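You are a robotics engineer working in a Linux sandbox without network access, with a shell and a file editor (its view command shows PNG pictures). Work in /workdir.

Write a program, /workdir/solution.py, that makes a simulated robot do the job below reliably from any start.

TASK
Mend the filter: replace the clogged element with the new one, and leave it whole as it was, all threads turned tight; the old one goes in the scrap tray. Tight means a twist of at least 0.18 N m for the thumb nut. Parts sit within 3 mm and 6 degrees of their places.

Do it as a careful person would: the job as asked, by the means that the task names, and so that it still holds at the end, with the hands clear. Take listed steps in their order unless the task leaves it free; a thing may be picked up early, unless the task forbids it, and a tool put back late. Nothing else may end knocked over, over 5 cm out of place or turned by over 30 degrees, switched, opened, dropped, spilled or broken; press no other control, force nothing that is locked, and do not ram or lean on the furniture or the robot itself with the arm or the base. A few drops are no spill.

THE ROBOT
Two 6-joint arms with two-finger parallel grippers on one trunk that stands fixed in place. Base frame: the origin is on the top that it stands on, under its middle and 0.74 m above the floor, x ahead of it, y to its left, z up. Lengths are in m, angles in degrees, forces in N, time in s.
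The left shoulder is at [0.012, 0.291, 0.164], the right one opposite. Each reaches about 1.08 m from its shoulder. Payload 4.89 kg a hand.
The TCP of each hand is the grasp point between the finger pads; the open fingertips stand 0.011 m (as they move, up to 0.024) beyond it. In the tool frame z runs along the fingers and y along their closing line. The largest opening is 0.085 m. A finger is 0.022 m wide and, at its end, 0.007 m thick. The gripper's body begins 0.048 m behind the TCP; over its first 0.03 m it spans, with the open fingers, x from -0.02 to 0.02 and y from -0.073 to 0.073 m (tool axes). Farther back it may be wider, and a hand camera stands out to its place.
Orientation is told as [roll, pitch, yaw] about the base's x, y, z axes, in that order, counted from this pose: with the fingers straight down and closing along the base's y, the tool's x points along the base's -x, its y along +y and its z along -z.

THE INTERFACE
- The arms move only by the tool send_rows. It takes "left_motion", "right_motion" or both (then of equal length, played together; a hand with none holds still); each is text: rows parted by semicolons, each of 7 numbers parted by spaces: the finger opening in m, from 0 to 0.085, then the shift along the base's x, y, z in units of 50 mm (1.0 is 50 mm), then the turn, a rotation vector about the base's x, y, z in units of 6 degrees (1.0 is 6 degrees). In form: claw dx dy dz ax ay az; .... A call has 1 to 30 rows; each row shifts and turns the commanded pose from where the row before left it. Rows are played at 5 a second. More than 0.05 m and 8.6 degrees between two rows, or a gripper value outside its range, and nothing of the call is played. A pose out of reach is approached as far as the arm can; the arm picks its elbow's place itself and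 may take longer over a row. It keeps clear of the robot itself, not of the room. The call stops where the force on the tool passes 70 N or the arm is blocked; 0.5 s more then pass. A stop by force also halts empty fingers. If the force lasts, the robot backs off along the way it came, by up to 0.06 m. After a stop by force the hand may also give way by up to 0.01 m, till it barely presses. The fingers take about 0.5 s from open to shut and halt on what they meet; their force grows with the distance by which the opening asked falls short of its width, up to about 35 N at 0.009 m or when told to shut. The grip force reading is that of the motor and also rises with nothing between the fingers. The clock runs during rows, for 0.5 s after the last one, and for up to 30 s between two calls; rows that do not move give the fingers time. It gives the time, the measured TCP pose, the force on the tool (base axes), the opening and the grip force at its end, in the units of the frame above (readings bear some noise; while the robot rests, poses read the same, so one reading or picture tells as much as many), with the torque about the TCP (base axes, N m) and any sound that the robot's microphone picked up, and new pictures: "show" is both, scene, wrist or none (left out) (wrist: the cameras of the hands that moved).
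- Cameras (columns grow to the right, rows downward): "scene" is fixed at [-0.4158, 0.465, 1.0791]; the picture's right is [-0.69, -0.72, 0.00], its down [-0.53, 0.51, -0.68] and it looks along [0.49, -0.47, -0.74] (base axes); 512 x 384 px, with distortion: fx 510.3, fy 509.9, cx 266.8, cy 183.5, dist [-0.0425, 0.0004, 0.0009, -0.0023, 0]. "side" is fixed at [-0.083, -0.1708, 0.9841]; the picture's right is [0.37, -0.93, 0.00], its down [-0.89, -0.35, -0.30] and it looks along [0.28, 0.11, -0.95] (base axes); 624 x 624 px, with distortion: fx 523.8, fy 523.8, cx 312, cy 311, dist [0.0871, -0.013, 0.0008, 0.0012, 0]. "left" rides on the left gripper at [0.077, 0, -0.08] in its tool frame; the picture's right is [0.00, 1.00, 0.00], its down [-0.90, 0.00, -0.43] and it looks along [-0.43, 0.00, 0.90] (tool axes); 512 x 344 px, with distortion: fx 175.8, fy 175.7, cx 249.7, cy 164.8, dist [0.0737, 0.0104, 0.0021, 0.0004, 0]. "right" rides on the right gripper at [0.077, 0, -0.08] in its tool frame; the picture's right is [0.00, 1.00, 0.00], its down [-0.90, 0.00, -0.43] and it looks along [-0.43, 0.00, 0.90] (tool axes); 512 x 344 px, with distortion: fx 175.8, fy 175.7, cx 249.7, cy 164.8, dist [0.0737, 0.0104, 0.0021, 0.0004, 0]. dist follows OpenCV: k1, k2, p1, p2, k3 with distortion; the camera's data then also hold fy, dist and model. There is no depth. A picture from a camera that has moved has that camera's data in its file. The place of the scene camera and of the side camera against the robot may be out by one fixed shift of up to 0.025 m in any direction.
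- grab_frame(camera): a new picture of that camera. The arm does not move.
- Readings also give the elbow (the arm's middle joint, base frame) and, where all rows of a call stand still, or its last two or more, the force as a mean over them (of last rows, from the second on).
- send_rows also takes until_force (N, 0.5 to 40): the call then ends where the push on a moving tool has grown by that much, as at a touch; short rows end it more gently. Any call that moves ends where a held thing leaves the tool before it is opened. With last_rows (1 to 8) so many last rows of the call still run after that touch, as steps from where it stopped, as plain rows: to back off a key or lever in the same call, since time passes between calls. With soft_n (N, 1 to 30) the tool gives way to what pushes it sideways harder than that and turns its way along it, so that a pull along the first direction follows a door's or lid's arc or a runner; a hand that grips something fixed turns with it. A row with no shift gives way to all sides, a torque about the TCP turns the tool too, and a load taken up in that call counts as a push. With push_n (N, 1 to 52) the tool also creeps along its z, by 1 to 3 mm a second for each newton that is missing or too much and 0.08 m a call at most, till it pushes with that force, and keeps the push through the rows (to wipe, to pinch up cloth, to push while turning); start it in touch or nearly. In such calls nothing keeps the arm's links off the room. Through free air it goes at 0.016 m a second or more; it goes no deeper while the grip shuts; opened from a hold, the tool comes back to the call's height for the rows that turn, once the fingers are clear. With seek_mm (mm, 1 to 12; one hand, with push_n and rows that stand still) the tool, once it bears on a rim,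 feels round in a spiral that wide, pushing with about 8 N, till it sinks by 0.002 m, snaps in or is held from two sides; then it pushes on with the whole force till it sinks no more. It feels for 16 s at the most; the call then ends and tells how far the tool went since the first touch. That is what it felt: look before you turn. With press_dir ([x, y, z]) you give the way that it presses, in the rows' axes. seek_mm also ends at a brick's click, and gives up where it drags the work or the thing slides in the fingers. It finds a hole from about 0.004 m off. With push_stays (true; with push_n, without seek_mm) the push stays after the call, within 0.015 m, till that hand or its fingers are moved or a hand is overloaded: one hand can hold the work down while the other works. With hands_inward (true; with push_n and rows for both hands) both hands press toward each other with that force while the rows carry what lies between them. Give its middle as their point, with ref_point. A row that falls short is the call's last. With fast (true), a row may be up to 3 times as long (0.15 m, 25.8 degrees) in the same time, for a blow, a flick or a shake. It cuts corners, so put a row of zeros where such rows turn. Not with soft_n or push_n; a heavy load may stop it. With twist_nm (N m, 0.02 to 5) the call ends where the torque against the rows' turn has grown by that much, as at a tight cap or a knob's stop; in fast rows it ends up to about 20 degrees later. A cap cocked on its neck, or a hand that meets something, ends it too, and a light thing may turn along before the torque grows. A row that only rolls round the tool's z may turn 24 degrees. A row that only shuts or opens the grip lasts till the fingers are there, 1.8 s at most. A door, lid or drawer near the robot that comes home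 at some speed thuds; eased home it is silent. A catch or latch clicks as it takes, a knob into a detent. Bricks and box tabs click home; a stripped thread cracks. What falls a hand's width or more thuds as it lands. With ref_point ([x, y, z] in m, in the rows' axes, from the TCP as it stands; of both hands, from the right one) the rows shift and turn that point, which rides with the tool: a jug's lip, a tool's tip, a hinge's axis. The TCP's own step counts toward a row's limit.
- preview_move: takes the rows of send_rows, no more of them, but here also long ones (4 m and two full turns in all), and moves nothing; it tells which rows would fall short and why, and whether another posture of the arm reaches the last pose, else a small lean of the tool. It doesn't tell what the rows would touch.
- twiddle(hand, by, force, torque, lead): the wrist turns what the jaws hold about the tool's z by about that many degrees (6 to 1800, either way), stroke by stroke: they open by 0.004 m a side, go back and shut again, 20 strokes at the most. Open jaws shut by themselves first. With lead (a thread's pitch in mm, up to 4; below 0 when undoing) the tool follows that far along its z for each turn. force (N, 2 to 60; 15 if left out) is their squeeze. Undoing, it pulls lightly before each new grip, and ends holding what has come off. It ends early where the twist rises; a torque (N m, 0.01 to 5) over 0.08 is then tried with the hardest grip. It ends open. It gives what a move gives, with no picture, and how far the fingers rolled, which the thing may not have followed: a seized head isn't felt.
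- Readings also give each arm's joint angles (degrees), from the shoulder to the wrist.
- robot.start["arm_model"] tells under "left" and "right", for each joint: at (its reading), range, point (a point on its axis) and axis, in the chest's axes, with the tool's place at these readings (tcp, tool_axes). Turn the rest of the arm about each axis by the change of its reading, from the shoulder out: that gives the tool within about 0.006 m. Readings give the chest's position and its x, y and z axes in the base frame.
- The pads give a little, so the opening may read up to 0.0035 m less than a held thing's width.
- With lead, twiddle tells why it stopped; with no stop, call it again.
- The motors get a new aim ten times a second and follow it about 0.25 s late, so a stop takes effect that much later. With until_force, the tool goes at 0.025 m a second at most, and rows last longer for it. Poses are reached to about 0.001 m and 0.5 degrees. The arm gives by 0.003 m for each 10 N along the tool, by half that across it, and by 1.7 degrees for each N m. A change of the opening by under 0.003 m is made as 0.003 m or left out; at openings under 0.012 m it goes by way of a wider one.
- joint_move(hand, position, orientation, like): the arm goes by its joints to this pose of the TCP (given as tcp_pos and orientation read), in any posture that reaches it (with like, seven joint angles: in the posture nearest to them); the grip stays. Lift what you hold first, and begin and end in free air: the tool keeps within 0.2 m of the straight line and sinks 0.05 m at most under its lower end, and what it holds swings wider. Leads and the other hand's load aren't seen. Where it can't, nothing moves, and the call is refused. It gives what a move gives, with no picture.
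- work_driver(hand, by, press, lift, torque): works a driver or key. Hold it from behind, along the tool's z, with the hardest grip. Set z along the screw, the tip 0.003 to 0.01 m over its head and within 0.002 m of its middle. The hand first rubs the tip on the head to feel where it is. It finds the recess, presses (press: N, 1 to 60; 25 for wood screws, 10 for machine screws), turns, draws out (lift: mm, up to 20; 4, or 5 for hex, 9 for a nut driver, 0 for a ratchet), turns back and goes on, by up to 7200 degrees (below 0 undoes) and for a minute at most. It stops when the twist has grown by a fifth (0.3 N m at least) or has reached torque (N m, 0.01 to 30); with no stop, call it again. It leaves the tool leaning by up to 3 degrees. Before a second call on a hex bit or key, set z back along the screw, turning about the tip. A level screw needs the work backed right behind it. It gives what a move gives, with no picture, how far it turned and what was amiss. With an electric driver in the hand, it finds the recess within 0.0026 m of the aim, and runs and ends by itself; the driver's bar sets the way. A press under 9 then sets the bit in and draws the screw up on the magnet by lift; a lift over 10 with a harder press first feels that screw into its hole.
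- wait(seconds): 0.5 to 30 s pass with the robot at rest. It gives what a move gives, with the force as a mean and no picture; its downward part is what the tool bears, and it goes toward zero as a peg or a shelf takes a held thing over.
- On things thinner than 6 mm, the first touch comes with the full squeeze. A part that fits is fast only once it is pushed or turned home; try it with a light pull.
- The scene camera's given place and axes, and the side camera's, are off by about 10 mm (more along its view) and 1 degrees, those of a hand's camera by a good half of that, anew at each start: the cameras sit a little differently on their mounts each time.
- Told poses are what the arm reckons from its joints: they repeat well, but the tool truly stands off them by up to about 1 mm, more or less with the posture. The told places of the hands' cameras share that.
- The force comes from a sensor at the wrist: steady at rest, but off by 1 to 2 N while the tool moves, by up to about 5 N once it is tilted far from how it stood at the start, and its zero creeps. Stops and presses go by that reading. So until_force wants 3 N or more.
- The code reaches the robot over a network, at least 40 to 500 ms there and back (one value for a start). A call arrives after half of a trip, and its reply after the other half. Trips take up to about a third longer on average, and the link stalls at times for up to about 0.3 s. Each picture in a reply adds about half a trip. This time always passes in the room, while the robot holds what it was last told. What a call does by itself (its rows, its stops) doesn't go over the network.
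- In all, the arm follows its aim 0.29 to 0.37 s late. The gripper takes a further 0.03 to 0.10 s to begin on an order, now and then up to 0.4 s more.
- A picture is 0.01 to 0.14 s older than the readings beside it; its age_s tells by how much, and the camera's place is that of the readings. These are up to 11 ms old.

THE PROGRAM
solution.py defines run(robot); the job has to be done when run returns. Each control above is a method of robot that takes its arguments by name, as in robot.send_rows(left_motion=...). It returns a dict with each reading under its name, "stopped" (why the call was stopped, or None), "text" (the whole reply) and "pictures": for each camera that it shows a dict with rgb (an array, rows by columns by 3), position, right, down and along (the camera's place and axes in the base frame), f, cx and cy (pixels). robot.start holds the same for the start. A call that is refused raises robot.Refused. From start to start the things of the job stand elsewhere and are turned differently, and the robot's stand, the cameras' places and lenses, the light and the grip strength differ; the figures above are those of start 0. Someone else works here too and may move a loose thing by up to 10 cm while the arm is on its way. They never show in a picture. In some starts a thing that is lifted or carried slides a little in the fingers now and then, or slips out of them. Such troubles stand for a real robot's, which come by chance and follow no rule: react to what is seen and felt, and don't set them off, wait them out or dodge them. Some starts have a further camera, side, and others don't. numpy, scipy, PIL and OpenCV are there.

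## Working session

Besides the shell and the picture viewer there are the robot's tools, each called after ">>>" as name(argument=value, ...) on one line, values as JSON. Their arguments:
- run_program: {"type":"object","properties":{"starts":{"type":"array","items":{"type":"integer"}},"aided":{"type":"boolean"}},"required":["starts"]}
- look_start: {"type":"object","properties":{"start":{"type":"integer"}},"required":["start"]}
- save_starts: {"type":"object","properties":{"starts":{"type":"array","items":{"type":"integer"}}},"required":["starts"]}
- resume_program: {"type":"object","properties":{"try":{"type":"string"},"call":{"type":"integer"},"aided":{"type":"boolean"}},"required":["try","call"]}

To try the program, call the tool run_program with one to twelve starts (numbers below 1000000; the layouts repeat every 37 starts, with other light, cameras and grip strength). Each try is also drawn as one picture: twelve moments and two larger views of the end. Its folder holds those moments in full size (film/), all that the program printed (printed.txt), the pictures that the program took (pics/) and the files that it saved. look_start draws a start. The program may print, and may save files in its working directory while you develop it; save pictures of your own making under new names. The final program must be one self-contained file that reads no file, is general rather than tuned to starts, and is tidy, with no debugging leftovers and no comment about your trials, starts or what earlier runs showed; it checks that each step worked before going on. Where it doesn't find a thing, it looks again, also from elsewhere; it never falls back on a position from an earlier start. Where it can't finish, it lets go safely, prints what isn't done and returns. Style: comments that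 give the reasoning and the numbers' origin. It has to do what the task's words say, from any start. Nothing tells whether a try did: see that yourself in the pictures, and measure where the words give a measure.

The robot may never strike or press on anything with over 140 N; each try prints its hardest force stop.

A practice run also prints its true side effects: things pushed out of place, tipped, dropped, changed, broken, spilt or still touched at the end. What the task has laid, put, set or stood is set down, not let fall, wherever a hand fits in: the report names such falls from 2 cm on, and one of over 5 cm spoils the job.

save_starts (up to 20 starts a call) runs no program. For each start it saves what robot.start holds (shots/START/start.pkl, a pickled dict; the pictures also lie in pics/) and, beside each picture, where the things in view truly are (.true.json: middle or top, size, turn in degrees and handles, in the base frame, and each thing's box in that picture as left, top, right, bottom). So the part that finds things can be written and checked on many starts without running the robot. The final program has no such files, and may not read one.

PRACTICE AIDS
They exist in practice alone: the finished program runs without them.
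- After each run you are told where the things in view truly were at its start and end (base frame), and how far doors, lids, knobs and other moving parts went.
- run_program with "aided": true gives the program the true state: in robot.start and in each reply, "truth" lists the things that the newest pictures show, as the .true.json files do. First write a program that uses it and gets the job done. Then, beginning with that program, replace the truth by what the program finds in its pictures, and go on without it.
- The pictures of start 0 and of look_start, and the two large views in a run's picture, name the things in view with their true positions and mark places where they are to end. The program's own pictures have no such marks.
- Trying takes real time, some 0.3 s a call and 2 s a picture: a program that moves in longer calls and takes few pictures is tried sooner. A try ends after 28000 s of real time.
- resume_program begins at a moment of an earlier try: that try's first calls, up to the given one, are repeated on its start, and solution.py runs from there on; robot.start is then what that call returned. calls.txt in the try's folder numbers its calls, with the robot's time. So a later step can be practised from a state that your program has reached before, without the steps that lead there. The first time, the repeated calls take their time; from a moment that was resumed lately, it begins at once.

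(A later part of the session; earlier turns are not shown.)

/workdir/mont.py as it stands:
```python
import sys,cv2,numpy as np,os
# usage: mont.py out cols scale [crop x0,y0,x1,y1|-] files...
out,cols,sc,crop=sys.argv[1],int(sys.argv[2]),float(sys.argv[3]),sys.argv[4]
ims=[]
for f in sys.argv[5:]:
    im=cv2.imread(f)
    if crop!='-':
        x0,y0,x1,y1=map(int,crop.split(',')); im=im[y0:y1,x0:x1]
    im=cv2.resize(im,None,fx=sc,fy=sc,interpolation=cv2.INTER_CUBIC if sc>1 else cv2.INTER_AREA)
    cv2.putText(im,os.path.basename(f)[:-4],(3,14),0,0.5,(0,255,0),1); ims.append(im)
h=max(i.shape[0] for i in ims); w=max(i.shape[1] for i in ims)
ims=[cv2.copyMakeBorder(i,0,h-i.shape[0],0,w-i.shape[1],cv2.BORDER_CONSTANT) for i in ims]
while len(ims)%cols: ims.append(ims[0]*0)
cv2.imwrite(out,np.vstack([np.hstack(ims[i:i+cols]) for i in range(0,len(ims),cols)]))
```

View /workdir/runs/052_start205/film.png

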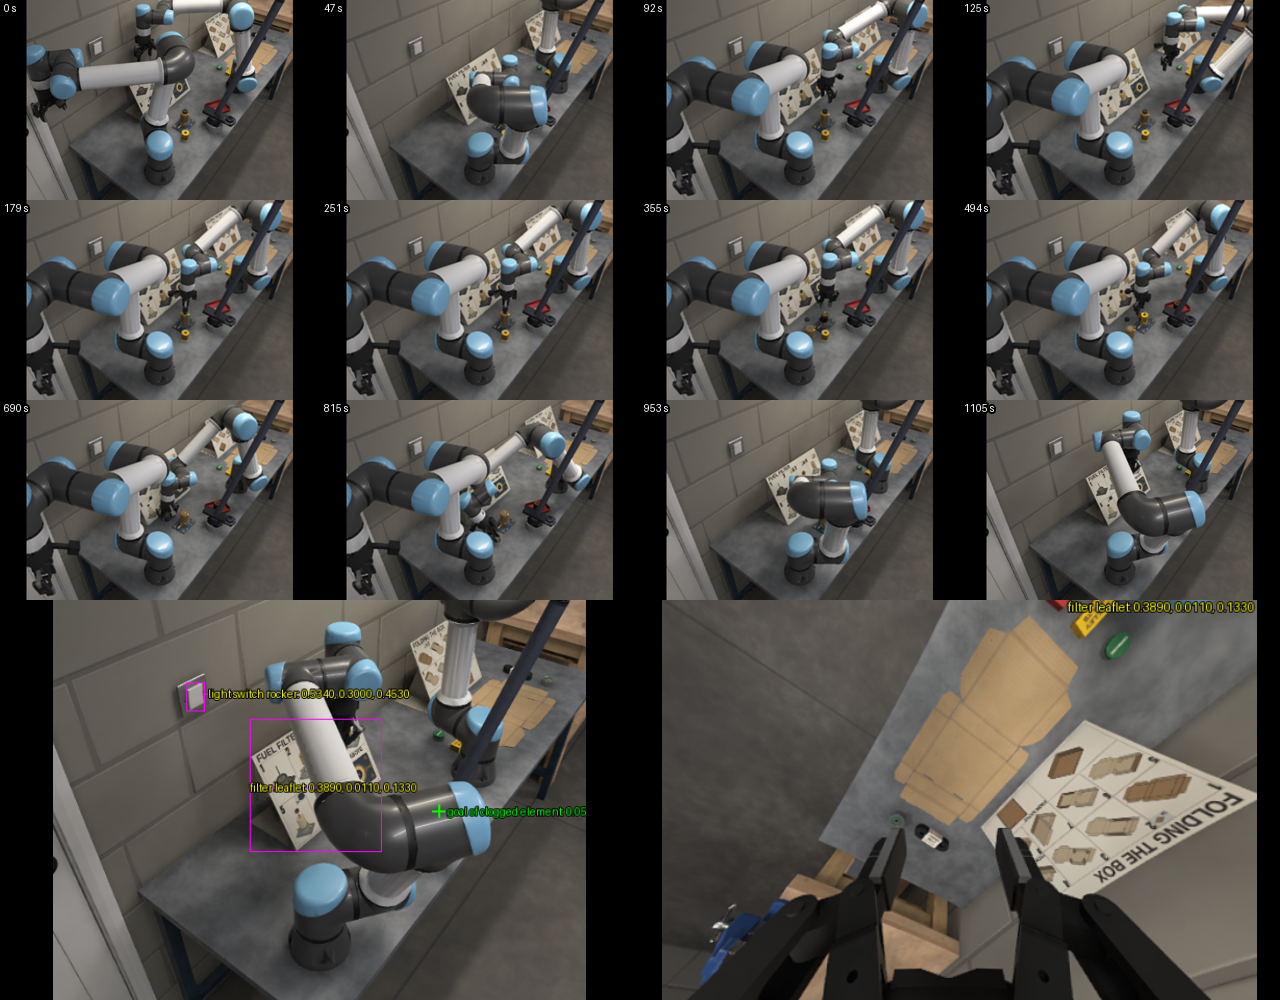

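```bash
cd /workdir && cmp solution.py final_v3.py && cmp solution.py runs/052_start216/solution.py && echo same; grep -n -i "open(\|pickle\|truth\|say(\|dbg(\|dev_\|start [0-9]\|trial\|earlier run" solution.py; grep -n "^import\|^from" solution.py
```

```text
same
16:import contextlib
17:import itertools
18:from dataclasses import dataclass
20:import cv2
21:import numpy as np
22:from scipy import ndimage, optimize
23:from scipy.spatial.transform import Rotation
```

```bash
cd /workdir && F=""; for s in 205 206 207 208 209 210 211 212 213 214 215 216; do f=$(ls runs/052_start$s/pics/*.png | tail -1); cp $f v/end$s.png; F="$F v/end$s.png"; done; python3 mont.py v/m.png 4 1.1 110,30,400,250 $F
```

```text
(no output)
```

View /workdir/v/m.png

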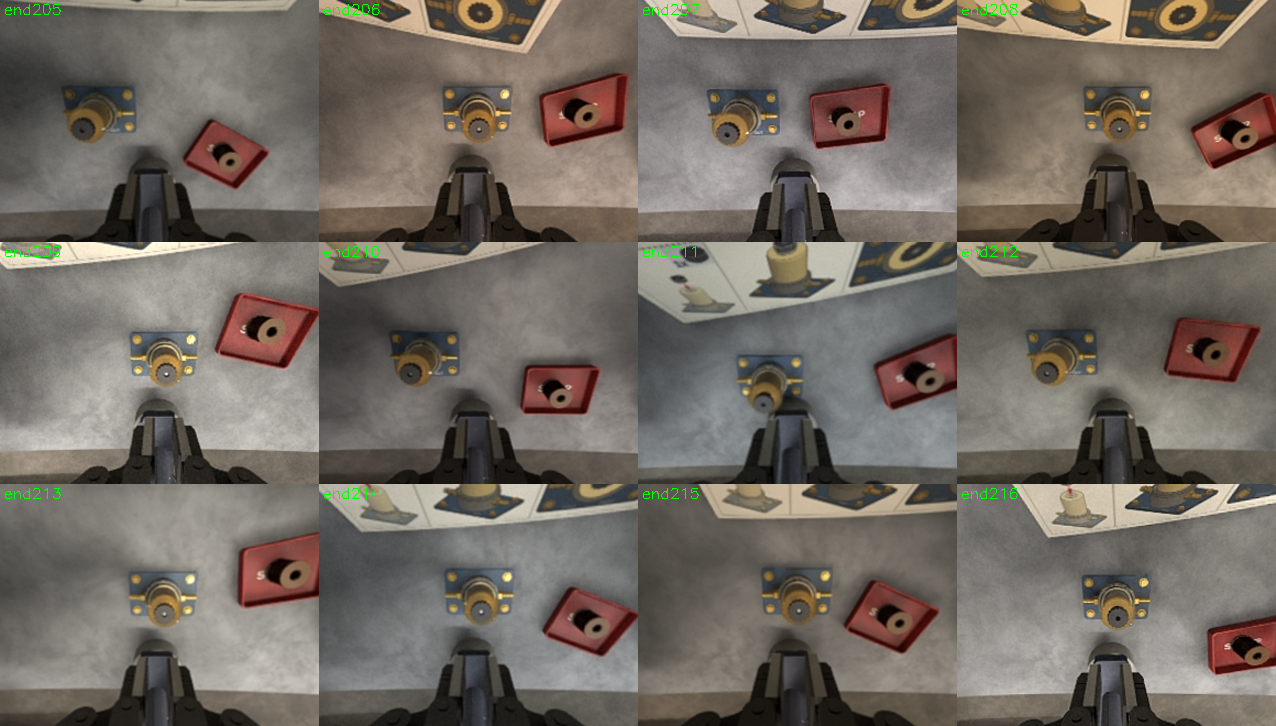

